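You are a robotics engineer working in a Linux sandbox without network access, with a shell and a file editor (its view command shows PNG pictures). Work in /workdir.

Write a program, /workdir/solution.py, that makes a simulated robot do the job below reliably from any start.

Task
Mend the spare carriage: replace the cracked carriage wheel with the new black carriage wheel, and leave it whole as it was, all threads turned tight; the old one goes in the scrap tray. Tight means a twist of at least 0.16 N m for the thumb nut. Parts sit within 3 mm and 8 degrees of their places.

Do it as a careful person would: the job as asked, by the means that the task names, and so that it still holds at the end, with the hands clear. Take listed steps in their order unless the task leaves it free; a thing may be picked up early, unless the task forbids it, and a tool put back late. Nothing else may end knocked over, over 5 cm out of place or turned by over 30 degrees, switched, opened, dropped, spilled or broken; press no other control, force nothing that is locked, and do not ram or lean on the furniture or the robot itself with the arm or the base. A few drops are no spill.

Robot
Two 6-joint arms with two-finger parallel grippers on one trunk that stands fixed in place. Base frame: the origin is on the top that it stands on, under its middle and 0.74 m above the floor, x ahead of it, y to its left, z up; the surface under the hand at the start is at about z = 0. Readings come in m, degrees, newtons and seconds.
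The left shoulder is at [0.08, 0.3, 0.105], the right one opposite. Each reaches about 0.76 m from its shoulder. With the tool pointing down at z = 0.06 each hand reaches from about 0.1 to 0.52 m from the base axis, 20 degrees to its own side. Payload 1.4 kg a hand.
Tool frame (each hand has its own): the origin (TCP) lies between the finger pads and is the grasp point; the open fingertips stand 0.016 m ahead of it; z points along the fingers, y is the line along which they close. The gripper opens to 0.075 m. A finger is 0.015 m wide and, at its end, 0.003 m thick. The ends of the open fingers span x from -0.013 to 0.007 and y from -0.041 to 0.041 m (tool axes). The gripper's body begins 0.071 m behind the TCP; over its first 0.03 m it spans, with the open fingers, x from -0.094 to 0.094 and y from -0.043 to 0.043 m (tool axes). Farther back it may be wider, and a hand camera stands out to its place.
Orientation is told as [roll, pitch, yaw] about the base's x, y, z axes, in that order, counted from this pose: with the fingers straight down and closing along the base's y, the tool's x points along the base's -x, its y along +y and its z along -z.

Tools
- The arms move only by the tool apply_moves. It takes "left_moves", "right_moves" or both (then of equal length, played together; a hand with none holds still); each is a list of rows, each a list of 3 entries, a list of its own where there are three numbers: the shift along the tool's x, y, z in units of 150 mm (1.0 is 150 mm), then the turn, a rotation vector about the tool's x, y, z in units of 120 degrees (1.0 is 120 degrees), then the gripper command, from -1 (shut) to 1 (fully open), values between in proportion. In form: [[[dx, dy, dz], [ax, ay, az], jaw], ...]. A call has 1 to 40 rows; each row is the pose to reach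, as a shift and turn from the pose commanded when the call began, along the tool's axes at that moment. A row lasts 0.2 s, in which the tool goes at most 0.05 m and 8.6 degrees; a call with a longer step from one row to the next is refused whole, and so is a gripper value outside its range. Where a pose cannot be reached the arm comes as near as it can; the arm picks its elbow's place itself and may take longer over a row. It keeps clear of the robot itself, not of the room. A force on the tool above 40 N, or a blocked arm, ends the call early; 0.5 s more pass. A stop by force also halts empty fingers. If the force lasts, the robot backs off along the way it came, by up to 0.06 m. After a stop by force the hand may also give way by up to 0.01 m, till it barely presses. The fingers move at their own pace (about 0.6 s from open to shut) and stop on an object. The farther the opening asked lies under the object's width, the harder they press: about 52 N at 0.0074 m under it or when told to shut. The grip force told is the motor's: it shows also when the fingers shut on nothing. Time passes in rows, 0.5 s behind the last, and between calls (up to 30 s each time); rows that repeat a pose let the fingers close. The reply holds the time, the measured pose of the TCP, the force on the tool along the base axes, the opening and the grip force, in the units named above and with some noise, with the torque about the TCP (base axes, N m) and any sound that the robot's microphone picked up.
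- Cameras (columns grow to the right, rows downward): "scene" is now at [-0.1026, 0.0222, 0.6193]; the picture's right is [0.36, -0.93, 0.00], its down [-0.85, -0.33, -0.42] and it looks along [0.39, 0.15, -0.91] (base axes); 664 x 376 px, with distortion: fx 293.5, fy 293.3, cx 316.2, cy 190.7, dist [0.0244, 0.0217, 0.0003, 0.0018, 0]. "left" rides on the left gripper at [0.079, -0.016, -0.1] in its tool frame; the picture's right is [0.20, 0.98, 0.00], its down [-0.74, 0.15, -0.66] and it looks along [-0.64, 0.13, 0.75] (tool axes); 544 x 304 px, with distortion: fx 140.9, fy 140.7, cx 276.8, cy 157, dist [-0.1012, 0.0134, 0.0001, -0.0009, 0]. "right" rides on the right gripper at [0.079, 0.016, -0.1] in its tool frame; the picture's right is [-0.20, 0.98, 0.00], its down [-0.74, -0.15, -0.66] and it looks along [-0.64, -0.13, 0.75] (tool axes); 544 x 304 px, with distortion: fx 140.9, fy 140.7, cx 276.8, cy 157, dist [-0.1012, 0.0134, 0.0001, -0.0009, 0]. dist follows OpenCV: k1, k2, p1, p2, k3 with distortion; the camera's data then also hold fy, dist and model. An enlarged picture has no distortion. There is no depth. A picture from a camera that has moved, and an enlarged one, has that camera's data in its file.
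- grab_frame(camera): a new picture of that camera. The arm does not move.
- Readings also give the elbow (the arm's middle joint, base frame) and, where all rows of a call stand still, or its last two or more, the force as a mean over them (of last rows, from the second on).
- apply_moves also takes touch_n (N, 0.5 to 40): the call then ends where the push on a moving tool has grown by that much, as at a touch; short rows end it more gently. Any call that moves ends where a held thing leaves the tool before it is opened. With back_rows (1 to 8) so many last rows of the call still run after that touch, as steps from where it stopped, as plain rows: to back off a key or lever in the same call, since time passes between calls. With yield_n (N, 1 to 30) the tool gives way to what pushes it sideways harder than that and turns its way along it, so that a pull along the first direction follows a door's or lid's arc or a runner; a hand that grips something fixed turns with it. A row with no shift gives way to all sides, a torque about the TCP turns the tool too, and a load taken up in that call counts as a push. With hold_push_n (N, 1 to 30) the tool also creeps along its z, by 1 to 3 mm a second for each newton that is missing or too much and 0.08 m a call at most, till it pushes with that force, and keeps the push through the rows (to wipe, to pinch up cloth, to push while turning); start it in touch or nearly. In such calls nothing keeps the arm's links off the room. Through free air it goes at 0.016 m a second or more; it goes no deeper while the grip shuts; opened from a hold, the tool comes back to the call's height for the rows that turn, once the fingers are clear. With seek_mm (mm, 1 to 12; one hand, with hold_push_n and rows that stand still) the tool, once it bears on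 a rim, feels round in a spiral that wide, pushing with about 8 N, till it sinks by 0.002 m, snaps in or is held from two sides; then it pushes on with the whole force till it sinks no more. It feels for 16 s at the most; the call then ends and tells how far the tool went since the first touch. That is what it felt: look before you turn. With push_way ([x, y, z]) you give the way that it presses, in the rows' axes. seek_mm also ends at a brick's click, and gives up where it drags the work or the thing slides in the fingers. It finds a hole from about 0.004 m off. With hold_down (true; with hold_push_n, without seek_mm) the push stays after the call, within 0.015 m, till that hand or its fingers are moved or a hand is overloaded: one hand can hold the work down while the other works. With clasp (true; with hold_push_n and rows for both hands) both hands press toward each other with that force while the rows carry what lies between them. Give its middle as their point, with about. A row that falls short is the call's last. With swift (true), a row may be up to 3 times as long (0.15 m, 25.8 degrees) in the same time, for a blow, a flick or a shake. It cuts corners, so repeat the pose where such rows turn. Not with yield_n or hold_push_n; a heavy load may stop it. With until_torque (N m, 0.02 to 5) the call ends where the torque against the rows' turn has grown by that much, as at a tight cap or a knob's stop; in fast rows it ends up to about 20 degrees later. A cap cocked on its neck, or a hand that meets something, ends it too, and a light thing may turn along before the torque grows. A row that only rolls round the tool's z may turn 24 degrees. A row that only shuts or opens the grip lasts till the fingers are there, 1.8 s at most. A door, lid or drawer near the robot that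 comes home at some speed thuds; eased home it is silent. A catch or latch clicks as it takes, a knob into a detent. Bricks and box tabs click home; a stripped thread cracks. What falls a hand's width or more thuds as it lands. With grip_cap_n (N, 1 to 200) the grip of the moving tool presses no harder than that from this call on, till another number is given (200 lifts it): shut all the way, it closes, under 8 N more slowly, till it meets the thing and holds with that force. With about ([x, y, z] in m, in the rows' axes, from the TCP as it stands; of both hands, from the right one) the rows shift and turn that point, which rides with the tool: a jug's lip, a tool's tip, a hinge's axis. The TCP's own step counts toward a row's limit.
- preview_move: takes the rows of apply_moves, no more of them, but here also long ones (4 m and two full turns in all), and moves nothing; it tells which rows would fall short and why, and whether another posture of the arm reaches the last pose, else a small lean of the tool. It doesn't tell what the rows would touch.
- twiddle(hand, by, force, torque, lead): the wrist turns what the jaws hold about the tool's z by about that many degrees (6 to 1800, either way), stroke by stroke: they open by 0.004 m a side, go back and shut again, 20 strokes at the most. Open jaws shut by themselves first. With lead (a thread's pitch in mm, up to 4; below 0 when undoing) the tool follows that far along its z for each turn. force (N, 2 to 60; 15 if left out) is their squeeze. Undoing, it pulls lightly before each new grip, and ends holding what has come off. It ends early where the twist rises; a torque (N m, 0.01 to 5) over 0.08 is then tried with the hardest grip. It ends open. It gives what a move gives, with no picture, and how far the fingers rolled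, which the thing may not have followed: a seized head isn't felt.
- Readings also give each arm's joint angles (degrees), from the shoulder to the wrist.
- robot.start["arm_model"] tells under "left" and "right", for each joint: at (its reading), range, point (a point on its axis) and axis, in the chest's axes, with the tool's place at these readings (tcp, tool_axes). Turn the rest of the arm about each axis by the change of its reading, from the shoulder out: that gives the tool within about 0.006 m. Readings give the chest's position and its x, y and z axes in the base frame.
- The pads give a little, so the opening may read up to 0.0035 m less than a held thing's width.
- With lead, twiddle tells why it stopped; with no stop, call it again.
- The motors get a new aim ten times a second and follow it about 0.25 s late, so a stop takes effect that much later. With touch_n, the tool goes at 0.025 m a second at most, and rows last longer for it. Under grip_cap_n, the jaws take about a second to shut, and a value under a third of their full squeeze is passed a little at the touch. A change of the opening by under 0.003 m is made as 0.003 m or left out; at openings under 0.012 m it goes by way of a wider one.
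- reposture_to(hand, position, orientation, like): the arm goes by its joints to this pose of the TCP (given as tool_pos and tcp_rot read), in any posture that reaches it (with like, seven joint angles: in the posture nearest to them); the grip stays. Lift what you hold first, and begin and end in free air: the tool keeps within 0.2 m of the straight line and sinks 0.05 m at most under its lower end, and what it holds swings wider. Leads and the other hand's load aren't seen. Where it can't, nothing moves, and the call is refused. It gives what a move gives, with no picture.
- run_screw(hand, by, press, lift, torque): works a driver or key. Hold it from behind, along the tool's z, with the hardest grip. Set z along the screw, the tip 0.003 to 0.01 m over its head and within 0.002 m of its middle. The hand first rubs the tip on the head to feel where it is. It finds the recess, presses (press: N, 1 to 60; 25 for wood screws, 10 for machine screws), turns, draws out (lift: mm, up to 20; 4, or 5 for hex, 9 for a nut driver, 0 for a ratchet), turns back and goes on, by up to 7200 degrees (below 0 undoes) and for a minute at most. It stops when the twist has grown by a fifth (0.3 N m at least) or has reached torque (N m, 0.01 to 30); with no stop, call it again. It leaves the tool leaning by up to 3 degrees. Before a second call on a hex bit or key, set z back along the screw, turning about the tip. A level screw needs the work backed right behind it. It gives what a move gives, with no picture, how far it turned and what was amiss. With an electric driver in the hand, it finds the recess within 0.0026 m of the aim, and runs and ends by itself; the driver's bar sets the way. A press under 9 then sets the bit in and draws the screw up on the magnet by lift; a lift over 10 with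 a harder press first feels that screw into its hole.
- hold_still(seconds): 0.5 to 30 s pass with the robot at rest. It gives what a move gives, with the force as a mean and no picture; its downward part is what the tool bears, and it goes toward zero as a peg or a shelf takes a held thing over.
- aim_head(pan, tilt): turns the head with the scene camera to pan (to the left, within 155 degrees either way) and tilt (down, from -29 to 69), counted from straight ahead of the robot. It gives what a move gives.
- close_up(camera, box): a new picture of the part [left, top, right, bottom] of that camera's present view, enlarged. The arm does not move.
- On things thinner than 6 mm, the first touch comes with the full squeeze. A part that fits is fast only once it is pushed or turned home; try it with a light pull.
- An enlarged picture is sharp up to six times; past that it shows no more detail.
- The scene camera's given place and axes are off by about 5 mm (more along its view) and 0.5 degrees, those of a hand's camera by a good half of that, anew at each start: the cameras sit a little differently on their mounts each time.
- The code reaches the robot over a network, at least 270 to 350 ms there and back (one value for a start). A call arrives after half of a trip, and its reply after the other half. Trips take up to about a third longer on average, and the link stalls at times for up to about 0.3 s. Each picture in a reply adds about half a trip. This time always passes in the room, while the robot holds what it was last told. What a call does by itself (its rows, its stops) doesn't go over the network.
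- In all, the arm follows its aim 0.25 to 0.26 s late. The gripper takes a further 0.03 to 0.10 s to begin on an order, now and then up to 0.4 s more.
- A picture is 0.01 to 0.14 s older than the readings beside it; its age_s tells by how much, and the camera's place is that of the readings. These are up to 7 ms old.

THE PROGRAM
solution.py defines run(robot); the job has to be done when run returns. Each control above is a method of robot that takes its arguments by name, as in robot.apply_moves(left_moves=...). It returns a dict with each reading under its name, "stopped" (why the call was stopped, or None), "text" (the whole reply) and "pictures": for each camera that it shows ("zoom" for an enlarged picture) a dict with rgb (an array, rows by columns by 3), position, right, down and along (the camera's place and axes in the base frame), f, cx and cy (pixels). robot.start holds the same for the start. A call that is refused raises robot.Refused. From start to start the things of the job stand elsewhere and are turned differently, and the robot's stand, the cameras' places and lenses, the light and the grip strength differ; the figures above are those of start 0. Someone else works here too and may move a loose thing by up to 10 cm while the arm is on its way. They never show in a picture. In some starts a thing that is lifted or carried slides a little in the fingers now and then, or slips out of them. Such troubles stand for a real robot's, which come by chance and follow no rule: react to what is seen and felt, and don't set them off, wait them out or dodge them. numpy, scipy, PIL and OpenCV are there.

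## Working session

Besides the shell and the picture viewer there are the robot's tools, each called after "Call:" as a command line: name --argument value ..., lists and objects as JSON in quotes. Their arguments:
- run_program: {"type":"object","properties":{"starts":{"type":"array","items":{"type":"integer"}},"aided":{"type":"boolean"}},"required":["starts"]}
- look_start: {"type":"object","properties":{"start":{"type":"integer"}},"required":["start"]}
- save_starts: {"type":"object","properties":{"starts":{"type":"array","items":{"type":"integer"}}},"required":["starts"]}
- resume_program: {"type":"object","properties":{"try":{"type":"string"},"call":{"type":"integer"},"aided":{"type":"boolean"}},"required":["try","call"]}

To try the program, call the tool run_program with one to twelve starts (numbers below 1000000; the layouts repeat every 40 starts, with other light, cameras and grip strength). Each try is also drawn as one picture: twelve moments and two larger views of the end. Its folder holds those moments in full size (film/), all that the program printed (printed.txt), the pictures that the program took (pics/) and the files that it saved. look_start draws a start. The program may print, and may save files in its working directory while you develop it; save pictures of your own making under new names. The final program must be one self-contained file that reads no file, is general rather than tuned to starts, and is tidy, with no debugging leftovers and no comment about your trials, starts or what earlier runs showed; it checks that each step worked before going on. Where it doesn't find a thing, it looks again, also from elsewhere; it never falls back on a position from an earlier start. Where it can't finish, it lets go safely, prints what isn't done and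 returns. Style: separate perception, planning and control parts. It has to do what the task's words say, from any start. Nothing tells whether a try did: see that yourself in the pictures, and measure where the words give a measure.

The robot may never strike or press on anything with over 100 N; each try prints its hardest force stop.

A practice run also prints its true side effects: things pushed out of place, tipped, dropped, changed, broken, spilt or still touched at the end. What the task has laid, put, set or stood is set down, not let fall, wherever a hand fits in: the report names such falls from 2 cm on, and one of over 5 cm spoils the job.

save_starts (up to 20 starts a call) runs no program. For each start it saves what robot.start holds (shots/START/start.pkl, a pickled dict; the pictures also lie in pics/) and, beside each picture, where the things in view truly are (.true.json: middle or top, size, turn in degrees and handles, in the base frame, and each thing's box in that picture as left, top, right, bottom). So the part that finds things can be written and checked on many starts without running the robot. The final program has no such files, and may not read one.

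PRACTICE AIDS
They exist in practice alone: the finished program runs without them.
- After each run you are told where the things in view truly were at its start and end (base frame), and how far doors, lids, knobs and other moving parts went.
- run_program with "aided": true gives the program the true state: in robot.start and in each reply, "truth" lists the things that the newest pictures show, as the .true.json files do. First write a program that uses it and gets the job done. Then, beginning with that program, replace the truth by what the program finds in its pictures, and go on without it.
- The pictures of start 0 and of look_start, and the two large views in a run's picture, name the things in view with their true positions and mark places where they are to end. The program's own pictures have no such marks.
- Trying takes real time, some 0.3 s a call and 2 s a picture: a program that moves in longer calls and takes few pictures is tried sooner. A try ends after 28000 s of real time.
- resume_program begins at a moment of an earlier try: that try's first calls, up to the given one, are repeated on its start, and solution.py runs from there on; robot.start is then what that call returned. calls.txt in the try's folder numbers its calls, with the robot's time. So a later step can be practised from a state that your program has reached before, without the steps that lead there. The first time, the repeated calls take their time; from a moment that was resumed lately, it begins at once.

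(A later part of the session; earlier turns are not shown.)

```bash
cd /workdir; cat src/dd_eye.py src/d_scene.py
```

```text
# ======================================================================
# Perception: the hand camera
# ======================================================================

class Eye:
    """Measures things with an arm's hand camera, and from them where the tool truly is."""

    GOOD = 0.6
    LEVELS = np.array([4.0, 20.0, 34.0, 51.0, 63.0]) * MM

    def __init__(self, bench, arm):
        self.bench, self.arm, self.knows_carriage = bench, arm, False

    def view(self, model, reach):
        """A close-up of a model and what lies within 'reach' of it, and that reach in pixels."""
        arm = self.arm
        hull = np.vstack([moved(at, piece.hull) for piece, at in placed(model, inverse(arm.camera))])
        angle = reach / np.linalg.norm(hull.mean(0))
        picture = arm.close_up(hull, max(10.0, angle * arm.wide.focal))
        return picture, min(round(angle * picture.focal), 90)

    def cover(self, in_front):
        """The hand and other things that hide the view, in the camera's frame."""
        arm = self.arm
        return placed(make_hand(arm.opening), inverse(arm.mount)) + placed(in_front, inverse(arm.camera))

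    def fit(self, model, pose, doubt, reach, turns=(0.0,), in_front=()):
        """Fit a model that is expected within 'reach' of a pose."""
        picture, pixels = self.view(placed(model, pose), reach)
        return Fit(picture, model, inverse(self.arm.camera) @ pose, doubt, self.cover(in_front)).solve(pixels, turns)

    def fit_carriage(self, load=(), unsure=None):
        """The fit of the carriage; 'load' is a model of what the hand holds."""
        searches = [(0.0, (0.0,)), (10 * MM, (0.0,)), (35 * MM, (-8.0, -4.0, 0.0, 4.0, 8.0))]
        for reach, turns in searches if self.knows_carriage else searches[2:]:
            fit = self.fit(self.bench.carriage_model(unsure), self.bench.carriage, spread(0.02, 6.0), reach, turns, load)
            if fit.share > (self.GOOD if reach else 0.8) and fit.count > 40:
                return fit
        raise Trouble("the hand camera does not show the carriage")

    def carriage(self, load=(), unsure=None):
        """Measure the carriage, which can shift a little in its nest."""
        fit = self.fit_carriage(load, unsure)
        self.arm.learn_pose(fit, self.bench.carriage, spread((0.5 * MM, 0.5 * MM, 0.0), (0.0, 0.0, 0.7)))
        pose, self.knows_carriage = self.arm.camera @ fit.pose, True
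        self.bench.carriage = upright(moved(pose, TOP_PLATE_SEAT * UP) * (1, 1, 0), heading(pose))

    def height_over_carriage(self, part):
        """How high the tool is over the carriage's plate while it pulls on a part."""
        return inverse(self.arm.mount @ self.fit_carriage(unsure=part).pose)[2, 3]

    def posts_over(self, kind, pose):
        """The ends of the posts that stand out of a part."""
        model = placed(kind.model, inverse(self.bench.carriage) @ pose)
        tops = [(post, height_round(model, post)) for post in POSTS]
        return [entry for post, top in tops if 0.0 < top < POST_TOP
                for entry in placed(make_post(POST_TOP - top), self.bench.carriage @ shift(*post, top))]

    def part(self, kind, pose, doubt, reach=5 * MM):
        """The pose of a part that is expected near a pose, or None."""
        fit = self.fit(kind.model, pose, doubt, reach, in_front=self.posts_over(kind, pose))
        return self.arm.camera @ fit.pose if fit.share > self.GOOD and fit.count > 12 else None

    def lift_of(self, part):
        """How far a part stands over its seat; None if it is not seen on its post."""
        self.carriage(unsure=part)
        seat = self.bench.pose_of(part)
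        pose = self.part(part.kind, seat, spread((0.4 * MM, 0.4 * MM, 4 * MM), (2.0, 2.0, 0.01 if part.kind.round else 1.0)))
        if pose is None or np.linalg.norm((pose - seat)[:2, 3]) > 2.5 * MM or tilt(pose) > 10.0:
            return None
        return pose[2, 3] - part.seat[2, 3]

    def hold_on(self, kind, hold):
        """A held part's pose in the tool's frame; it can slide along the pads and pivot between them."""
        square = rotations(np.cross(hold[:3, 1], (0.0, np.sign(hold[1, 1]), 0.0)))
        hold = frame(square @ hold[:3, :3], moved(hold, kind.point) * (1, 0, 1)) @ frame(pos=np.negative(kind.point))
        for doubt, reach in ((spread((3 * MM, 0.7 * MM, 3 * MM), (1.0, 3.0, 0.01 if kind.round else 1.5)), 4 * MM),
                             (spread((6 * MM, 1 * MM, 6 * MM), (2.0, 12.0, 0.01 if kind.round else 3.0)), 10 * MM)):
            pose = self.part(kind, self.arm.tool @ hold, doubt, reach)
            if pose is not None:
                return inverse(self.arm.tool) @ pose
        return hold

    def locate(self, part, load=(), near=False):
        """Measure a part that stands on the table or in the tray; False if it is not seen there."""
        kind, arm = part.kind, self.arm
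        doubt = spread((0.015, 0.015, 0.004), (1.5, 1.5, 0.01 if kind.round else 6.0))
        turns = (0.0,) if kind.round or near else (-6.0, 0.0, 6.0)
        fit = self.fit(kind.model, part.pose, doubt, 8 * MM if near else 30 * MM, turns, load)
        if fit.share <= self.GOOD or fit.count <= 15:
            return near and self.locate(part, load)
        arm.learn_pose(fit, part.pose, spread((0.03, 0.03, 4 * MM if kind is TRAY_KIND else 0.5 * MM), (0.2, 0.2, 90.0)))
        pose, eye = arm.camera @ fit.pose, arm.camera[:3, 3]
        part.pose = upright(on_level(eye, pose[:3, 3] - eye, part.pose[2, 3]), heading(pose))
        return True

    def follow(self, part):
        """Measure a part that lies astray; False if it is not seen there."""
        pose = self.part(part.kind, part.pose, spread(6 * MM, (6.0, 6.0, 0.01 if part.kind.round else 4.0)), 10 * MM)
        part.pose = part.pose if pose is None else pose
        return pose is not None

    def sees_on_post(self, part):
        """Whether a lost part is on its post after all; it is noted so if it is."""
        part.place = "carriage"
        try:
            lift = self.lift_of(part)
        except Trouble:
            lift = None
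        if lift is None or not -3 * MM < lift < (NUT_TRAVEL if part.kind is NUT_KIND else 0.0) + 3 * MM:
            part.place = "lost"
        elif part.kind is NUT_KIND and abs(lift - part.lift) > 2 * MM:
            part.lift = float(np.clip(lift, 0.0, NUT_TRAVEL))
        return part.place == "carriage"

    def ways_found(self, kind, spot, reach, doubt):
        """Fits of a kind in each way that it may lie, at each level, where there is something to lie on; the best first."""
        bench, camera, tries = self.bench, self.arm.camera, []
        things, alike = bench.things(), bench.things_like(kind)
        levels = self.LEVELS if bench.over_nest([spot], reach) else self.LEVELS[:1]
        picture, _ = self.view([entry for z in levels for entry in placed(kind.model, shift(*spot[:2], z))], 0.8 * reach)
        steps = np.arange(-reach, reach, 3.5 * camera[2, 3] / picture.focal)
        grid = np.stack(np.meshgrid(steps, steps, 0.0), -1).reshape(-1, 3)
        for z in levels:
            higher = alike + [(piece, at) for piece, at in things if moved(at, piece.hull)[:, 2].max() > z + 10 * MM]
            borne = Boxes(things).clearance(grid + (*spot[:2], z)) < (6 * MM if kind.round else 0.04)
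            shifts, cover = grid[borne | (z == levels[0])], self.cover(higher)
            for way in kind.ways_to_lie() if len(shifts) else ():
                fit = Fit(picture, placed(kind.model, way), inverse(camera) @ shift(*spot[:2], z), doubt, cover)
                tries.append((fit.slide(shifts), fit, higher))
        tries = sorted(tries, key=lambda item: -item[0])[:24]
        return sorted(((fit.solve(), higher) for _, fit, higher in tries), key=lambda item: -item[0].quality())

    def seek(self, kind, spot, reach):
        """The pose of a part that lies anyhow, on anything, within 'reach' of a spot; or None."""
        camera, doubt = self.arm.camera, spread((0.01, 0.01, 4 * MM), (10.0, 10.0, 20.0))
        fits = [(self.fit(fit.model, camera @ fit.pose, doubt, 0.0, in_front=higher), higher)
                for fit, higher in self.ways_found(kind, spot, reach, doubt)[:4]]
        best, higher = max(fits, key=lambda item: item[0].quality())
        if best.quality() <= self.GOOD:
            return None
        if kind is NUT_KIND:
            other_way = best.model[0][1] @ frame(pos=kind.point) @ spin("y", 180) @ inverse(frame(pos=kind.point))
            twin = Fit(best.picture, placed(kind.model, other_way), best.pose, doubt, self.cover(higher)).solve()
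            best = max(best, twin, key=lambda fit: fit.count * (1.0 + fit.share))
        return camera @ best.pose @ best.model[0][1]


# ======================================================================
# Perception: the scene
# ======================================================================

def close_up(robot, camera, wide, points, margin=10, least=90, most=380):
    """An enlarged picture of the part of a camera's view that holds points (in its frame)."""
    size = np.array([wide.width, wide.height], float)
    pixels = np.clip(wide.project(points), 0, size)
    low, high = pixels.min(0) - margin, pixels.max(0) + margin
    half = np.clip(((high - low) / size).max() * size[0], least, most) * size / size[0] / 2
    middle = np.clip((low + high) / 2, half, size - half)
    box = [int(round(v)) for v in (*(middle - half), *(middle + half))]
    return Picture(robot.close_up(camera=camera, box=box)["pictures"]["zoom"])


def on_level(eye, ray, z):
    """Where a ray from the eye meets a height."""
    return eye + ray * (z - eye[2]) / min(ray[2], -1e-6)


class Overview:
    """A picture of the table. 'body' is a model of the robot; 'seeds' are points that mostly show bare table."""

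    BEFORE_THE_TRUNK = np.array([(x, y, 0.0) for x in np.arange(0.09, 0.26, 0.01) for y in np.arange(-0.18, 0.181, 0.01)])

    def __init__(self, picture, camera, body, seeds=BEFORE_THE_TRUNK):
        self.picture, self.to_camera = picture, inverse(camera)
        self.body = placed(body, self.to_camera)
        self.hidden = picture.outline(self.body) > 0
        logs = picture.logs(cv2.GaussianBlur(picture.rgb, (0, 0), 0.8))
        steep = np.hypot(*np.gradient(logs, axis=(0, 1))).max(-1)
        seeds, shown = self.pixels(seeds)
        seeds = tuple(index[shown | ~shown.any()] for index in seeds)
        table = np.median(logs[seeds], 0)
        self.tint = logs - table
        warmth = (self.tint @ (1, 0, -1)) / max(table[0] - table[2], 0.2)
        plain = (np.abs(warmth) < 0.5) & (np.abs(self.tint @ (1, -2, 1)) < 0.13) & ~self.hidden
        plain &= steep < max(0.03, 4.0 * np.median(steep[seeds]))
        self.plain = cv2.morphologyEx(plain.astype(np.uint8), cv2.MORPH_OPEN, np.ones((5, 5), np.uint8)) > 0
        labels = cv2.connectedComponents(self.plain.astype(np.uint8), connectivity=4)[1]
        self.table = self.plain & np.isin(labels, np.flatnonzero(np.bincount(labels[seeds]) > 15))

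    def pixels(self, points):
        """Row and column of points, and whether the picture shows them."""
        points = moved(self.to_camera, points)
        pixels = self.picture.project(points)
        u, v = np.clip(pixels, 0, (self.picture.width - 1, self.picture.height - 1)).round().astype(int).T
        return (v, u), self.picture.inside(pixels) & (points[:, 2] > 0.05) & ~self.hidden[v, u]

    def outline(self, model, margin=0):
        mask = self.picture.outline(placed(model, self.to_camera))
        return cv2.dilate(mask, np.ones((2 * margin + 1,) * 2, np.uint8)) > 0

    def spots(self, kind, known, most=5):
        """Places on the table where a thing of this kind may stand, the likeliest first."""
        weights, step, size, height = kind.look
        cell, corner, cells = 3 * MM, np.array([0.0, -0.75, height]), (275, 500)
        points = corner + cell * np.c_[np.indices(cells).reshape(2, -1).T, np.zeros(np.prod(cells))]
        pixels, shown = self.pixels(points)
        strange = shown & ~(self.plain | self.outline(known + TRUNK, 1))[pixels]
        strength = np.clip((self.tint @ weights - step[0]) / (step[1] - step[0]), 0, 1)[pixels] * strange
        clutter = np.where(shown, strange, 0.5)

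        def mean_between(values, inner, outer):
            steps = np.arange(-int(outer / cell), int(outer / cell) + 1) * cell
            radii = np.hypot(*np.meshgrid(steps, steps))
            ring = ((radii >= inner) & (radii <= outer)).astype(np.float32)
            return cv2.filter2D(values.reshape(cells).astype(np.float32), -1, ring / ring.sum())

        score = mean_between(strength, 0, size) * (1.05 - mean_between(clutter, 1.5 * size + 0.012, 2 * size + 0.03)) ** 2
        score = cv2.GaussianBlur(score, (0, 0), 0.3 * size / cell)
        peaks = np.flatnonzero((score == ndimage.maximum_filter(score, int(3 * size / cell))) & (score > 0.02))
        return list(points[peaks[np.argsort(-score.ravel()[peaks])][:most]] * (1, 1, 0))

    def examine(self, robot, kind, spot, known):
        """Enlarge a spot and fit the kind's model there; gives the fit and the pose on the table."""
        guess = self.to_camera @ upright(spot)
        around = circle_points(kind.radius * 1.25, kind.height / 2, np.linspace(0, 2 * np.pi, 12))
        picture = close_up(robot, "scene", self.picture, moved(guess, around), least=self.picture.width / 6)
        reach = int(min(max(0.017, 0.4 * kind.radius) * picture.focal / guess[2, 3], 75))
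        doubt = spread((0.03, 0.03, 0.006), (0.7, 0.7, 0.01 if kind.round else 8.0))
        fit = Fit(picture, kind.model, guess, doubt, self.body + placed(known, self.to_camera)).solve(reach, kind.turns)
        pose, eye = picture.pose @ fit.pose, picture.pose[:3, 3]
        return fit, upright(on_level(eye, pose[:3, 3] - eye, 0.0), heading(pose))

    def find(self, robot, kind, known, near=None):
        """The fit and pose of a thing of this kind that is not among the known things, or None; 'near' is a pose."""
        spots = self.spots(kind, known)
        if near is not None:
            spots.sort(key=lambda spot: np.linalg.norm(spot[:2] - near[:2, 3]) > 0.16)
        for spot in spots:
            fit, pose = self.examine(robot, kind, spot, known)
            if fit.share > 0.65 and fit.count >= 0.45 * len(fit.samples(fit.pose, with_hidden=True)):
                return fit, pose
        return None


def palest_post(fit):
    """The post whose wheel is the palest in a fit of the whole carriage: the cracked wheel is not black."""
    picture, shades = fit.picture, []
    canvas = picture.paint(np.zeros_like(fit.covered), placed(fit.model, fit.pose), itertools.count(1))
    for post in POSTS:
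        tyre = next(k for k, (_, at) in enumerate(fit.model, 1) if np.allclose(at[:3, 3], (*post, WHEEL_SEAT)))
        shown = cv2.erode((canvas == tyre).astype(np.uint8), np.ones((3, 3), np.uint8)) > 0
        shades.append(np.median(picture.rgb[shown].mean(1)) if shown.sum() > 10 else 0.0)
    return int(np.argmax(shades))


class Room:
    """What the overviews show of the room: where the table is free, and what stands on it.

    Where the table does not show, something is taken to stand, as tall as it may be.
    """

    CELL, CORNER, CELLS = 0.01, np.array([-0.15, -0.85, 0.0]), (111, 171, 41)

    def __init__(self, overviews, known):
        points = self.CORNER + self.CELL * np.indices(self.CELLS).reshape(3, -1).T
        clear, taken, free = (np.zeros(self.CELLS, bool) for _ in range(3))
        for view in overviews:
            pixels, shown = view.pixels(points)
            explained = view.outline(known + TRUNK, 5)
            plain = cv2.dilate(view.plain.astype(np.uint8), np.ones((5, 5), np.uint8)) > 0
            clear |= (shown & (plain | explained)[pixels]).reshape(self.CELLS)
            free |= (shown & view.table[pixels]).reshape(self.CELLS)
            taken |= shown.reshape(self.CELLS)
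        solid = taken[..., :1] & ~np.logical_or.accumulate(clear, 2)
        self.distances = self.CELL * (ndimage.distance_transform_edt(~solid) - ndimage.distance_transform_edt(solid))
        self.elbow_room = self.CELL * ndimage.distance_transform_edt(free[..., 0])

    def clearance(self, points):
        """How far points are from whatever stands in the room; below zero within it."""
        cells = np.moveaxis((points - self.CORNER) / self.CELL, -1, 0)
        return ndimage.map_coordinates(self.distances, cells, order=1, mode="nearest")

    def elbow_room_at(self, points):
        """How far the bare table reaches round points."""
        cells = np.moveaxis((points - self.CORNER)[..., :2] / self.CELL, -1, 0)
        return ndimage.map_coordinates(self.elbow_room, cells, order=1)

    def free_spots(self, radius):
        """Places on the table with that much bare table all round."""
        cells = 2 * np.argwhere(self.elbow_room[::2, ::2] > radius)
        return self.CORNER + self.CELL * np.c_[cells, np.zeros(len(cells))]


class Part:
    """A loose thing. 'seat' is its place in the carriage's frame, 'lift' how far it stands over that.

    'place' is "carriage", "table", "tray", "hand", "astray" (tipped, or on something else) or "lost";
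    'pose' is where it was last known to be.
    """

    def __init__(self, kind, seat=None):
        self.kind, self.seat, self.pose, self.lift, self.tight = kind, seat, None, 0.0, True
        self.place = "lost" if seat is None else "carriage"

    def regard_on_edge(self):
        """Think of a tipped round part as standing on its edge."""
        self.kind, stand = self.kind.on_edge()
        self.pose = self.pose @ spin("z", bearing(self.pose[2, :2]) - 90.0) @ inverse(stand)


class Bench:
    """Where the things are, as far as that is known.

    'shunned' is a model of places where a part could not be put, 'balked' are poses that the tool did not get to.
    """

    def __init__(self):
        self.carriage, self.room, self.shunned, self.balked = None, None, [], []
        self.tray, self.new_wheel = Part(TRAY_KIND), Part(NEW_WHEEL_KIND)
        self.nuts, self.top_plate = self.on_posts([NUT_KIND] * 3, NUT_SEAT), Part(TOP_PLATE_KIND, shift(z=TOP_PLATE_SEAT))
        self.cracked_wheel, self.spacer, self.parts = None, None, []

    @staticmethod
    def on_posts(kinds, z):
        return [Part(kind, shift(*post, z)) for kind, post in zip(kinds, POSTS)]

    def set_carriage(self, pose, cracked_post):
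        wheels = self.on_posts([CRACKED_WHEEL_KIND if k == cracked_post else NEW_WHEEL_KIND for k in range(3)], WHEEL_SEAT)
        spacers = self.on_posts([SPACER_KIND] * 3, SPACER_SEAT)
        self.carriage, self.cracked_wheel, self.spacer = pose, wheels[cracked_post], spacers[cracked_post]
        self.new_wheel.seat = self.cracked_wheel.seat
        self.parts = [self.tray, self.new_wheel, *wheels, *spacers, self.top_plate, *self.nuts]

    def pose_of(self, part, like=None):
        """A part's pose; a round one may be thought of as turned like another pose."""
        pose = self.carriage @ shift(z=part.lift) @ part.seat if part.place == "carriage" else part.pose
        return turned_like(pose, like) if part.kind.round and like is not None else pose

    def note_found(self, part, pose):
        """Note where a lost part lies: scrapped, flat on the table and on its own, or astray."""
        in_tray = np.abs(moved(inverse(self.tray.pose) @ pose, part.kind.point)) < (*(TRAY_HALF - 10 * MM), TRAY_RIM)
        alone = Boxes(self.things()).clearance(moved(pose, part.kind.footprint)).min() > 5 * MM
        if part is self.cracked_wheel and in_tray.all():
            part.place, part.pose = "tray", pose
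        elif alone and tilt(pose) < 12.0 and pose[2, 3] < 7 * MM:
            part.place, part.pose = "table", upright(pose[:3, 3] * (1, 1, 0), heading(pose))
        else:
            part.place, part.pose = "astray", pose

    def over_nest(self, points, margin=0.0):
        """Whether any of the points is over the carriage's nest."""
        return bool(self.parts) and (np.abs(moved(inverse(self.carriage), points)[:, :2]) < NEST_HALF + margin).all(1).any()

    def carriage_model(self, unsure=None, without=None):
        """The carriage as it is now, in its own frame; the edges of an unsure part are not to be trusted."""
        def model(part):
            faint = part is unsure or part.kind in (SPACER_KIND, CRACKED_WHEEL_KIND)
            return masked(part.kind.model) if faint else part.kind.model

        return make_carriage([(model(part), shift(z=part.lift) @ part.seat) for part in self.parts
                              if part.place == "carriage" and part is not without])

    def things_like(self, kind):
        """A model of the known parts that might be taken for one of this kind."""
        return [entry for part in self.parts if part.kind.width == kind.width and part.place not in ("lost", "hand")
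                for entry in placed(part.kind.model, self.pose_of(part))]

    def things(self, without=None, hollow=False):
        """A model of all that is known on the table; 'hollow' gives the tray as its walls."""
        model = placed(NEST + self.carriage_model(without=without), self.carriage) if self.parts else []
        for part in self.parts:
            if part.place in ("table", "tray", "astray") and part is not without:
                model += placed(TRAY_WALLS if hollow and part is self.tray else part.kind.model, part.pose)
        return model
```

```bash
cd /workdir; cat src/b_models.py src/c_fit.py
```

```text
# ======================================================================
# Models of the things
# ======================================================================
# A model is a list of pieces, from the lowest up. A piece hides what lies
# under it and shows edges. Each edge says how its inside differs from its
# outside: weights on log red, green and blue, and the step that counts fully.

CONTRASTS = {
    "steel": ((0.0, 0.0, 1.0), 0.45),
    "dark": ((-0.3, -0.4, -0.3), 0.45),
    "light": ((0.3, 0.4, 0.3), 0.35),
    "brass": ((0.6, 0.4, -1.0), 0.5),
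    "blue": ((-1.0, 0.0, 1.0), 0.5),
    "red": ((1.0, -1.0, 0.0), 0.4),
    "not red": ((-1.0, 1.0, 0.0), 0.4),
    "grey": ((-1.0, 0.0, 1.0), 0.25),
    "any": ((0.0, 0.0, 0.0), 0.3),
}
CONTRAST_NAMES = list(CONTRASTS)
CONTRAST_WEIGHTS = np.array([np.array(w) / step for w, step in CONTRASTS.values()], np.float32)
ANY = CONTRAST_NAMES.index("any")

# The carriage's frame: x runs from the single post to the pair, z = 0 is the table.
POSTS = np.array([[-40.0, 0.0], [36.0, 52.0], [36.0, -52.0]]) * MM
POST_TOP, POST_SHOULDER, PITCH = 65 * MM, 60.5 * MM, 1.25 * MM
NEST_HALF = np.array([81.0, 94.0]) * MM
WHEEL_SEAT, SPACER_SEAT, TOP_PLATE_SEAT, NUT_SEAT = 20 * MM, 32 * MM, 44 * MM, 53 * MM
NUT_TRAVEL = POST_SHOULDER - NUT_SEAT
NUT_HEIGHT, WHEEL_HEIGHT, SPACER_HEIGHT = 14 * MM, 12 * MM, 12 * MM
TOP_PLATE_THICKNESS, BLOCK_TOP, BLOCK_MIDDLE = 8 * MM, 28 * MM, 32 * MM
TRAY_HALF, TRAY_RIM, TRAY_FLOOR = np.array([65.0, 55.0]) * MM, 30 * MM, 4 * MM
FINGERTIP, BACK_OF_HAND, LINK_RADIUS, ELBOW_RADIUS = 16 * MM, (-0.044, 0.0, -0.11), 0.05, 0.08


def edge_rows(points, tangents, contrast):
    """Edge samples as rows: point, tangent (inside on its left), contrast."""
    return np.c_[points, unit(tangents), np.full(len(points), CONTRAST_NAMES.index(contrast))]


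def circle_points(radius, z, angles, centre=(0.0, 0.0)):
    return np.c_[centre[0] + radius * np.cos(angles), centre[1] + radius * np.sin(angles),
                 np.full(len(angles), z)]


def circle(radius, z, contrast, centre=(0.0, 0.0), count=24, start=0.0, sweep=2 * np.pi):
    angles = start + (np.arange(count) + 0.5) / max(count, 1) * sweep
    tangents = np.sign(sweep) * np.c_[-np.sin(angles), np.cos(angles), np.zeros(count)]
    return edge_rows(circle_points(radius, z, angles, centre), tangents, contrast)


def line(a, b, contrast, spacing=4 * MM):
    a, b = np.array(a, float), np.array(b, float)
    count = max(1, int(round(np.linalg.norm(b - a) / spacing)))
    shares = (np.arange(count)[:, None] + 0.5) / count
    return edge_rows(a + shares * (b - a), np.tile(b - a, (count, 1)), contrast)


def rectangle(x0, x1, y0, y1):
    return np.array([[x0, y0], [x1, y0], [x1, y1], [x0, y1]])


class Piece:
    """A convex piece with edges that look the same from everywhere."""

    def __init__(self, hull=(), edges=(), is_round=False):
        self.hull, self.round = np.array(hull, float).reshape(-1, 3), is_round
        self.fixed = np.vstack([np.zeros((0, 7)), *edges])

    def edges(self, eye):
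        return self.fixed


class Drum(Piece):
    """A cylinder along z, with edges on its top and under it; its outline depends on where it is seen from.

    Seen at a slope below 'glare', an end mirrors its surroundings and only its near rim shows.
    Chamfers of the size 'bevel' lie beyond its ends; they show only from the side.
    """

    def __init__(self, radius, z0, z1, contrast=None, edges=(), count=40, under=(), glare=0.0, bevel=0.0):
        angles = np.linspace(0, 2 * np.pi, 20, endpoint=False)
        super().__init__(np.vstack([circle_points(radius, z, angles) for z in (z0, z1)]), edges, True)
        self.radius, self.z0, self.z1, self.contrast = radius, z0, z1, contrast
        self.count, self.under, self.glare, self.bevel = count, under, glare, bevel

    def edges(self, eye):
        aside = np.hypot(eye[0], eye[1])
        rows = [self.fixed if eye[2] > self.z1 + 0.15 * aside else self.fixed[:0]]
        rows += self.under if eye[2] < self.z0 - 0.15 * aside else []
        if self.contrast is not None:
            toward, half = np.arctan2(eye[1], eye[0]), np.arccos(min(1.0, self.radius / max(aside, 1e-9)))
            extra = self.bevel * max(0.0, 1.0 - abs(eye[2] - (self.z0 + self.z1) / 2) / max(aside, 1e-9))
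            for z, start, way in ((self.z1 + extra, toward + half, 1), (self.z0 - extra, toward - half, -1)):
                beyond = way * (eye[2] - z)
                sweep = way * (2 * (np.pi - half) if beyond > self.glare * aside else -2 * half)
                rows.append(circle(self.radius, z, "any" if 0 < beyond < self.glare * aside else self.contrast,
                                   count=round(self.count * abs(sweep) / (2 * np.pi)), start=start, sweep=sweep))
            if half > 0.1:
                low, high = (circle_points(self.radius, z, np.array([toward - half, toward + half]))
                             for z in (self.z0, self.z1))
                rows += [line(high[0], low[0], self.contrast, 3 * MM), line(low[1], high[1], self.contrast, 3 * MM)]
        return np.vstack(rows)


class Slab(Piece):
    """An upright prism; shows the top edge of a side that faces away, else the bottom edge."""

    def __init__(self, corners, z0, z1, contrast=None, sides=None, edges=(), spacing=4 * MM):
        super().__init__([[*c, z] for c in corners for z in (z0, z1)], edges)
        if sides is None:
            sides = [(a + (b - a) * 0.06, b - (b - a) * 0.06) for a, b in zip(corners, np.roll(corners, -1, 0))]
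        self.sides = [(np.array(a), np.array(b), *(line([*a, z], [*b, z], contrast, spacing) for z in (z0, z1)))
                      for a, b in (sides if contrast else [])]

    def edges(self, eye):
        rows = [self.fixed]
        for a, b, bottom, top in self.sides:
            faces_eye = (b - a)[1] * (eye[0] - a[0]) - (b - a)[0] * (eye[1] - a[1]) > 0
            rows.append(bottom if faces_eye else top)
        return np.vstack(rows)


def placed(model, pose):
    """A model is a list of (piece, pose); this gives it at another pose."""
    return [(piece, pose @ at) for piece, at in model]


def model_of(*pieces):
    return [(piece, np.eye(4)) for piece in pieces]


def masked(model):
    """The same shape, only to hide things."""
    return [(Piece(piece.hull, is_round=piece.round), at) for piece, at in model]


def height_round(model, post):
    """How high a model reaches round a post; 0 if it does not reach there."""
    hulls = [moved(at, piece.hull) for piece, at in model]
    return max([0.0] + [hull[:, 2].max() for hull in hulls if ((hull.min(0)[:2] < post) & (post < hull.max(0)[:2])).all()])


def make_base():
    top = 8.4 * MM
    holes = [circle(2.45 * MM, top, "dark", (x * MM, y * MM), 10) for x in (-5.1, -25.1, -45.1) for y in (-50, 50)]
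    return model_of(Slab(rectangle(-61.7, 61.7, -74.7, 74.7) * MM, top, top, "steel", edges=holes))


def make_wheel(tyre):
    rings = [circle(9.45 * MM, WHEEL_HEIGHT, "red", count=28), circle(6.5 * MM, WHEEL_HEIGHT, "not red", count=20)]
    return model_of(Drum(18.5 * MM, 3 * MM, 9 * MM, tyre, bevel=3 * MM), Drum(13 * MM, 11 * MM, WHEEL_HEIGHT, edges=rings))


def make_nut():
    bottom, top = ([circle(4.2 * MM, z, "any", count=16)] for z in (0.0, NUT_HEIGHT))
    return model_of(Drum(7.5 * MM, 0.0, 3.8 * MM, "any", count=24, under=bottom),
                    Drum(14.65 * MM, 3.8 * MM, NUT_HEIGHT, "brass", top, glare=0.45))


def make_top_plate():
    def sides(*rows):
        return [(np.array(row[:2]) * MM, np.array(row[2:]) * MM) for row in rows]

    def holes(posts):
        return [circle(4.6 * MM, TOP_PLATE_THICKNESS, "any", post, 12) for post in posts]

    stem = Slab(rectangle(-55, 21, -15, 15) * MM, 0.0, TOP_PLATE_THICKNESS, "blue", edges=holes(POSTS[:1]),
                sides=sides((-51, -15, 17, -15), (17, 15, -51, 15), (-55, 11, -55, -11)), spacing=3 * MM)
    bar = Slab(rectangle(21, 51, -67, 67) * MM, 0.0, TOP_PLATE_THICKNESS, "blue", edges=holes(POSTS[1:]),
               sides=sides((21, -21, 21, -63), (25, -67, 47, -67), (51, -63, 51, 63), (47, 67, 25, 67),
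                           (21, 63, 21, 21)), spacing=3 * MM)
    block = Slab(rectangle(17, 47, -10, 10) * MM, TOP_PLATE_THICKNESS, BLOCK_TOP)
    return model_of(stem, bar, block)


def make_tray():
    (x, y), corner = TRAY_HALF, 10 * MM
    sides = [((corner - x, -y), (x - corner, -y)), ((x, corner - y), (x, y - corner)),
             ((x - corner, y), (corner - x, y)), ((-x, y - corner), (-x, corner - y))]
    return model_of(Slab(rectangle(-x, x, -y, y), 1 * MM, TRAY_RIM, "red", sides=sides))


def make_post(length):
    return model_of(Drum(4 * MM, 0.0, length))


def make_hand(opening):
    """The hand as its camera sees it, in the tool's frame."""
    tip = [(6.5, 0, 16), (-6, 0, 16), (6.5, 3, 16), (-6, 3, 16), (9, 0, -11), (-27, 0, -11), (6, 8.5, -11), (-27, 8.5, -11)]
    root = [(9, 0, -11), (-27, 0, -11), (6, 8.5, -11), (-27, 8.5, -11),
            (12, 0, -60), (-70, 0, -60), (8, 33, -60), (-70, 33, -60)]
    pieces = [Piece((np.array(points) * MM + (0, opening / 2, 0)) * (1, side, 1))
              for side in (1, -1) for points in (tip, root)]
    body = Piece([(x, y, z) for x in (-0.095, 0.012) for y in (-0.05, 0.05) for z in (-0.062, -0.12)])
    return model_of(*pieces, body)


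def make_fingertips(opening):
    """The outlines of the two fingertips, in the tool's frame."""
    def tip(side):
        def at(x, y, z):
            return x * MM, side * (opening / 2 + y * MM), z * MM
        runs = [(at(4.4, 7.6, -8), at(5.8, 2.9, 13)), (at(5.5, 2.2, 15.6), at(5.5, 0.2, 15.6)),
                (at(3.5, 0, 15.6), at(-4.5, 0, 15.6)), (at(-7, 0, 13.6), at(-15, 0, 6))]
        return Piece(edges=[line(*(run if side < 0 else run[::-1]), "any", 1 * MM) for run in runs])
    return model_of(tip(1), tip(-1))


def make_box(x0, x1, y, z0, z1):
    return Slab(rectangle(x0, x1, -y, y), z0, z1)


HAND_BODY = [make_box(-0.094, 0.012, 0.05, -0.13, -0.071), make_box(0.012, 0.094, 0.03, -0.115, -0.071),
             make_box(-0.07, 0.012, 0.06, -0.071, -0.03), make_box(-0.04, 0.01, 0.048, -0.03, FINGERTIP)]
TRUNK = [(Drum(0.055, 0.0, 0.05), np.eye(4)), (Drum(0.03, 0.05, 0.45), spin("y", -11))] + [
    entry for y in (-0.3, 0.3) for entry in ((make_box(-0.045, 0.045, 0.105, 0.0, 0.015), shift(0.06, y)),
                                             (Drum(0.055, 0.0, 0.12), shift(0.08, y)))]
NEST = model_of(make_box(-NEST_HALF[0], NEST_HALF[0], NEST_HALF[1], 0.0, 8 * MM))
TRAY_WALLS = [(make_box(half - 7 * MM, half, other, 0.0, TRAY_RIM), spin("z", turn))
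              for (half, other), turns in ((TRAY_HALF, (0, 180)), (TRAY_HALF[::-1], (90, 270))) for turn in turns]
BASE = make_base()
NEW_WHEEL = make_wheel("dark")
CRACKED_WHEEL = make_wheel("any")
TOP_PLATE = make_top_plate()
NUT = make_nut()
SPACER = model_of(Drum(8 * MM, 0.0, SPACER_HEIGHT, "any", [circle(4.5 * MM, SPACER_HEIGHT, "any", count=24)], 64))


class Kind:
    """A sort of thing: its model, the headings to try, and its look from afar.

    The look is the colour that sets it off from the table (weights, and from where to where
    that counts) and the size and height of that patch. A part that gets handled also has the
    point between the pads, how high over its foot the fingertips stay, its width there, and
    the tilts in which it may come to lie.
    """

    def __init__(self, name, model, look, turns=(0.0,), point=None, tip=None, width=None, tilts=(0,)):
        self.name, self.model, self.look, self.turns, self.tilts = name, model, look, turns, tilts
        self.point, self.tip, self.width = point, tip, width
        self.hull = np.vstack([moved(at, piece.hull) for piece, at in model])
        self.radius, self.height = np.linalg.norm(self.hull[:, :2], axis=1).max(), self.hull[:, 2].max()
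        edges = np.vstack([moved(at, piece.edges(UP)[:, :3]) for piece, at in model])
        self.footprint = edges[::max(1, len(edges) // 24)] * (1, 1, 0) + 5 * MM * UP
        self.round, self.flat = len(turns) == 1, self
        self.opening = None if width is None else width + 17 * MM

    def on_edge(self):
        """A round kind as one that stands on its edge and is gripped by its faces, and the former's pose in the latter."""
        stand = shift(z=self.radius) @ spin("x", 90) @ shift(z=-self.height / 2)
        kind = Kind(self.name, placed(self.model, stand), self.look, ALL_ROUND,
                    point=self.radius * UP, tip=self.radius - 5 * MM, width=self.height)
        kind.flat = self
        return kind, stand

    def ways_to_lie(self):
        """Poses in which it may lie on a level."""
        return [spin("z", yaw) @ self.tipped(angle) for angle in self.tilts
                for yaw in (range(0, 360, 30) if angle % 180 else self.turns)]

    def tipped(self, angle):
        """Its pose when tipped about y, with its middle over the origin and its lowest point level with that."""
        pose = spin("y", angle) @ shift(z=-self.height / 2)
        return shift(z=-moved(pose, self.hull)[:, 2].min() if angle else self.height / 2) @ pose


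def make_carriage(parts):
    """The carriage with these (model, pose) on it."""
    layers = [(masked(SPACER), shift(*post, WHEEL_SEAT - SPACER_HEIGHT)) for post in POSTS] + list(parts)
    for post in POSTS:
        top = max(height_round(placed(model, at), post) for model, at in layers)
        if top < POST_TOP:
            layers.append((make_post(POST_TOP - top), shift(*post, top)))
    return BASE + [entry for model, at in sorted(layers, key=lambda layer: layer[1][2, 3]) for entry in placed(model, at)]


BLUE, RED, BRASS = ((-1, 0, 1), (0.6, 0.9)), ((1, -1, 0), (0.2, 0.4)), ((0.2, 0.8, -1), (0.12, 0.35))
BLACK, GREY = ((-0.6, -0.7, 0.3), (0.1, 0.45)), ((-1, 0, 1), (0.1, 0.35))
ALL_ROUND = tuple(range(0, 360, 10))
WHOLE_CARRIAGE = make_carriage([(TOP_PLATE, shift(z=TOP_PLATE_SEAT))] + [
    (model, shift(*post, z)) for post in POSTS
    for model, z in ((masked(NEW_WHEEL), WHEEL_SEAT), (masked(SPACER), SPACER_SEAT), (NUT, NUT_SEAT))])

CARRIAGE_KIND = Kind("carriage", WHOLE_CARRIAGE, (*BLUE, 0.05, 0.05), ALL_ROUND)
TRAY_KIND = Kind("scrap tray", make_tray(), (*RED, 0.06, 0.015), ALL_ROUND[:18])
TOP_PLATE_KIND = Kind("top plate", TOP_PLATE, (*BLUE, 0.05, 0.008), ALL_ROUND, (BLOCK_MIDDLE, 0, 18 * MM), 11 * MM, 20 * MM)
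NUT_KIND = Kind("thumb nut", NUT, (*BRASS, 0.016, 0.01), point=(0, 0, 9 * MM), tip=4 * MM, width=30 * MM,
                tilts=(0, 45, 90, 135, 180))
SPACER_KIND = Kind("spacer", SPACER, (*GREY, 0.011, 0.007), point=(0, 0, 7 * MM), tip=2.5 * MM, width=16 * MM,
                   tilts=(0, 90))
NEW_WHEEL_KIND, CRACKED_WHEEL_KIND = (
    Kind(name, model, (*colour, 0.02, 0.007), point=(0, 0, 6 * MM), tip=1.5 * MM, width=37 * MM, tilts=(0, 30, 60, 90))
    for name, model, colour in (("new wheel", NEW_WHEEL, BLACK), ("cracked wheel", CRACKED_WHEEL, GREY)))

# ======================================================================
# Perception: fitting models to pictures
# ======================================================================

class Picture:
    """A picture with its camera. 'pose' is the camera's place as the robot reads it."""

    def __init__(self, shot):
        self.rgb = cv2.GaussianBlur(np.asarray(shot["rgb"], np.float32), (0, 0), 0.7)
        self.height, self.width = self.rgb.shape[:2]
        self.focal, self.centre = float(shot["f"]), np.array([shot["cx"], shot["cy"]], float)
        axes = np.array([shot["right"], shot["down"], shot["along"]], float).T
        self.pose = frame(Rotation.from_matrix(axes).as_matrix(), shot["position"])
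        self.distortion = np.array(shot.get("dist", np.zeros(5)), float)
        self.floor = 0.06 * float(np.percentile(self.rgb, 80)) + 2.0

    def logs(self, rgb):
        return np.log(rgb + self.floor)

    def soft_logs(self):
        return cv2.GaussianBlur(self.logs(self.rgb), (0, 0), 1.6)

    def project(self, points):
        """Pixels of points given in the camera's frame."""
        flat = points[..., :2] / np.maximum(points[..., 2:], 0.01)
        if self.distortion.any():
            squared = np.minimum((flat ** 2).sum(-1, keepdims=True), 6.0)
            flat = flat * (1 + self.distortion[0] * squared + self.distortion[1] * squared ** 2)
        return flat * self.focal + self.centre

    def rays(self, pixels):
        """Directions of pixels in the camera's frame."""
        matrix = np.array([[self.focal, 0, self.centre[0]], [0, self.focal, self.centre[1]], [0, 0, 1]])
        flat = cv2.undistortPoints(np.array(pixels, float).reshape(-1, 1, 2), matrix, self.distortion)[:, 0]
        return np.c_[flat, np.ones(len(flat))]

    def inside(self, pixels, margin=0):
        return ((pixels >= margin) & (pixels <= (self.width - 1 - margin, self.height - 1 - margin))).all(-1)

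    def colours(self, pixels):
        pixels = np.asarray(pixels, np.float32)
        return cv2.remap(self.rgb, pixels[..., 0], pixels[..., 1], cv2.INTER_LINEAR, borderMode=cv2.BORDER_REPLICATE)

    def paint(self, canvas, model, values):
        """Fill the outlines of a model that is given in the camera's frame."""
        for (piece, at), value in zip(model, values):
            if len(piece.hull):
                points = moved(at, piece.hull)
                if points[:, 2].max() > 0.02:
                    pixels = np.clip(self.project(points), -8000, 8000).round().astype(np.int32)
                    cv2.fillConvexPoly(canvas, cv2.convexHull(pixels), value)
        return canvas

    def outline(self, model):
        return self.paint(np.zeros((self.height, self.width), np.uint8), model, itertools.repeat(1))


def spread(metres, degrees):
    """How far off a guessed pose may be, along and about its own three axes."""
    return np.r_[np.broadcast_to(metres, 3), np.radians(np.broadcast_to(degrees, 3))]


class Fit:
    """Fits a model's edges to a picture. Poses lead from the model to the camera.

    'cover' is a model, in the camera's frame, of what stands in front.
    """

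    def __init__(self, picture, model, guess, doubt, cover=()):
        self.picture, self.model, self.guess, self.doubt = picture, model, guess, doubt
        self.covered = picture.outline(cover)
        self.pose, self.share, self.count, self.covariance = guess, 0.0, 0, np.diag(doubt ** 2)

    def samples(self, pose, with_hidden=False):
        """The model's edge samples that show at this pose."""
        eye = inverse(pose)[:3, 3]
        from_above = moved(inverse(self.model[0][1]), eye)[2] > 0
        model, rows, layers = self.model if from_above else self.model[::-1], [], []
        for layer, (piece, at) in enumerate(model, 1):
            edges = piece.edges(moved(inverse(at), eye))
            rows.append(np.c_[moved(at, edges[:, :3]), edges[:, 3:6] @ at[:3, :3].T, edges[:, 6]])
            layers.append(np.full(len(edges), layer))
        rows, layers = np.vstack(rows), np.concatenate(layers)
        picture = self.picture
        canvas = picture.paint(np.zeros_like(self.covered), placed(model, pose), itertools.count(1))
        if not with_hidden:
            canvas[self.covered > 0] = 255
        canvas = cv2.dilate(canvas, np.ones((7, 7), np.uint8))
        points = moved(pose, rows[:, :3])
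        pixels = picture.project(points)
        within = picture.inside(pixels, 3)
        u, v = np.clip(pixels, 0, (picture.width - 1, picture.height - 1)).astype(int).T
        return rows[(points[:, 2] > 0.03) & np.where(within, canvas[v, u] <= layers, with_hidden)]

    def in_picture(self, rows, pose):
        """Pixels and outward normals of edge samples."""
        pixels = self.picture.project(moved(pose, rows[:, :3]))
        along = unit(self.picture.project(moved(pose, rows[:, :3] + 1e-4 * rows[:, 3:6])) - pixels)
        return pixels, np.c_[-along[:, 1], along[:, 0]]

    @staticmethod
    def agreement(kinds, step):
        """How well a step in log colour suits each kind of edge (1: fully)."""
        signed = np.einsum("n...c,nc->n...", step, CONTRAST_WEIGHTS[kinds])
        unsigned = np.abs(step).max(-1) / CONTRASTS["any"][1]
        return np.where((kinds == ANY).reshape((-1,) + (1,) * (signed.ndim - 1)), unsigned, signed)

    def merits(self, rows, pixels, normals):
        """How well edge samples suit the picture when they lie at each of several sets of pixels."""
        picture, sides, shown = self.picture, [], True
        for offset in (-3.0 * normals, 3.0 * normals):
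            spots = (pixels + offset[:, None]).round().astype(int)
            u, v = np.clip(spots[..., 0], 0, picture.width - 1), np.clip(spots[..., 1], 0, picture.height - 1)
            shown = shown & (u == spots[..., 0]) & (v == spots[..., 1]) & (self.covered[v, u] == 0)
            sides.append(picture.soft_logs[v, u])
        merit = np.clip(self.agreement(rows[:, 6].astype(int), sides[0] - sides[1]), -0.5, 1.0)
        return np.where(shown, merit, 0.15)

    @staticmethod
    def weakest_side(merits, normals):
        """The mean merit of the edge samples on the side of a model where that is least."""
        weights = np.maximum(circle_points(1.0, 0.0, np.radians(np.arange(0, 360, 45)))[:, :2] @ normals.T, 0.0) ** 4
        return ((weights @ merits + 0.5).T / (weights.sum(1) + 1.0)).min(-1)

    def search(self, reach, turns, scales, keep=3):
        """The best poses among those that show the model up to 'reach' pixels elsewhere."""
        steps = np.arange(-reach, reach + 1, 2 if reach < 50 else 3).astype(int)
        shifts = np.stack(np.meshgrid(steps, steps), -1).reshape(-1, 2)
        found = []
        for turn, scale in itertools.product(turns, scales):
            pose = frame(self.guess[:3, :3], self.guess[:3, 3] * scale) @ spin("z", turn)
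            rows = self.samples(pose, with_hidden=True)
            rows = rows[::max(1, len(rows) // 130)]
            if len(rows) < 8:
                continue
            pixels, normals = self.in_picture(rows, pose)
            score, middle = self.merits(rows, pixels[:, None] + shifts, normals).mean(0), pixels.mean(0)
            for _ in range(keep):
                best = int(np.argmax(score))
                before, after = unit(self.picture.rays([middle, middle + shifts[best]]))
                found.append((score[best], from_twist(np.r_[0, 0, 0, np.cross(before, after)]) @ pose))
                score[np.abs(shifts - shifts[best]).max(1) < 9] = -9.0
        return [pose for _, pose in sorted(found, key=lambda item: -item[0])[:keep]]

    def slide(self, shifts):
        """Move the guess by the shift, along its own axes, that suits best; gives the score there."""
        rows = self.samples(self.guess, with_hidden=True)
        rows = rows[::max(1, len(rows) // 30)]
        points = moved(self.guess, rows[:, :3])[:, None] + shifts @ self.guess[:3, :3].T
        normals = self.in_picture(rows, self.guess)[1]
        merits = self.merits(rows, self.picture.project(points), normals)
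        score = merits.mean(0) + self.weakest_side(merits, normals)
        self.guess = self.guess @ shift(*shifts[np.argmax(score)])
        return score.max()

    def nearest_edges(self, rows, pixels, normals, reach):
        """For each sample, how far along its normal the most likely edge lies, and its merit."""
        offsets = np.arange(-reach - 3.0, reach + 3.01, 0.5)
        profile = self.picture.colours(pixels[:, None] + offsets[None, :, None] * normals[:, None])
        logs = self.picture.logs(profile)
        slope = np.linalg.norm(profile[:, 2:] - profile[:, :-2], axis=-1)[:, 3:-3]
        merit = self.agreement(rows[:, 6].astype(int), logs[:, :-8] - logs[:, 8:])[:, 1:-1]
        before, here, after = slope[:, :-2], slope[:, 1:-1], slope[:, 2:]
        offsets = offsets[5:-5]
        merit = np.where((here >= before) & (here > after), np.clip(merit, 0, 1.5), 0.0)
        best = np.argmax(merit * np.exp(-0.5 * (offsets / reach) ** 2), 1)
        pick = np.arange(len(rows)), best
        bend = np.minimum(before[pick] - 2 * here[pick] + after[pick], -1e-6)
        fine = np.clip(0.25 * (before[pick] - after[pick]) / bend, -0.25, 0.25)
        return offsets[best] + fine, np.minimum(merit[pick], 1.0)

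    def refine(self, pose, reaches=(9, 6, 4, 3, 2)):
        """Draw the model onto the picture's edges; gives (share of edges met, their number, pose, covariance)."""
        prior, grain = np.diag(self.doubt ** -2.0), max(1.0, 0.25 * MM * self.picture.focal / max(pose[2, 3], 0.05))
        for reach in np.maximum(reaches, round(2 * grain)):
            rows = self.samples(pose)
            if len(rows) < 10:
                return 0.0, 0, pose, np.diag(self.doubt ** 2)
            pixels, normals = self.in_picture(rows, pose)
            offsets, merit = self.nearest_edges(rows, pixels, normals, reach)
            targets = pixels + offsets[:, None] * normals
            for _ in range(4):
                points = moved(pose, rows[:, :3])
                miss = ((targets - self.picture.project(points)) * normals).sum(1)
                across = -(normals * points[:, :2]).sum(1) / points[:, 2]
                pull = (np.c_[normals, across] * (self.picture.focal / points[:, 2:])) @ pose[:3, :3]
                slopes = np.c_[pull, np.cross(rows[:, :3], pull)]
                weights = np.where(merit > 0.25, merit, 0.0) / (1 + (miss / (0.35 * reach)) ** 2) ** 2 / 1.5
                normal_matrix = slopes.T @ (weights[:, None] * slopes) + prior
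                off_guess = to_twist(inverse(self.guess) @ pose)
                pose = pose @ from_twist(np.linalg.solve(normal_matrix, slopes.T @ (weights * miss) - prior @ off_guess))
        met = (merit > 0.3) & (np.abs(miss) < 1.3 * grain)
        return float(met.mean()), int(met.sum()), pose, np.linalg.inv(normal_matrix)

    def quality(self):
        """The share of edges met, held down where one side of the model is not met or much of it is hidden."""
        if self.count < 10:
            return 0.0
        rows = self.samples(self.pose)
        pixels, normals = self.in_picture(rows, self.pose)
        met = self.nearest_edges(rows, pixels, normals, 2)[1] > 0.3
        return min(self.share, self.weakest_side(met, normals) + 0.25,
                   self.count / (0.7 * len(self.samples(self.pose, with_hidden=True))))

    def solve(self, reach=0, turns=(0.0,), scales=(1.0,)):
        starts = [self.guess] + (self.search(reach, turns, scales) if reach else [])
        self.share, self.count, self.pose, self.covariance = max(
            (self.refine(start) for start in starts), key=lambda result: result[0] * result[1])
        return self
```

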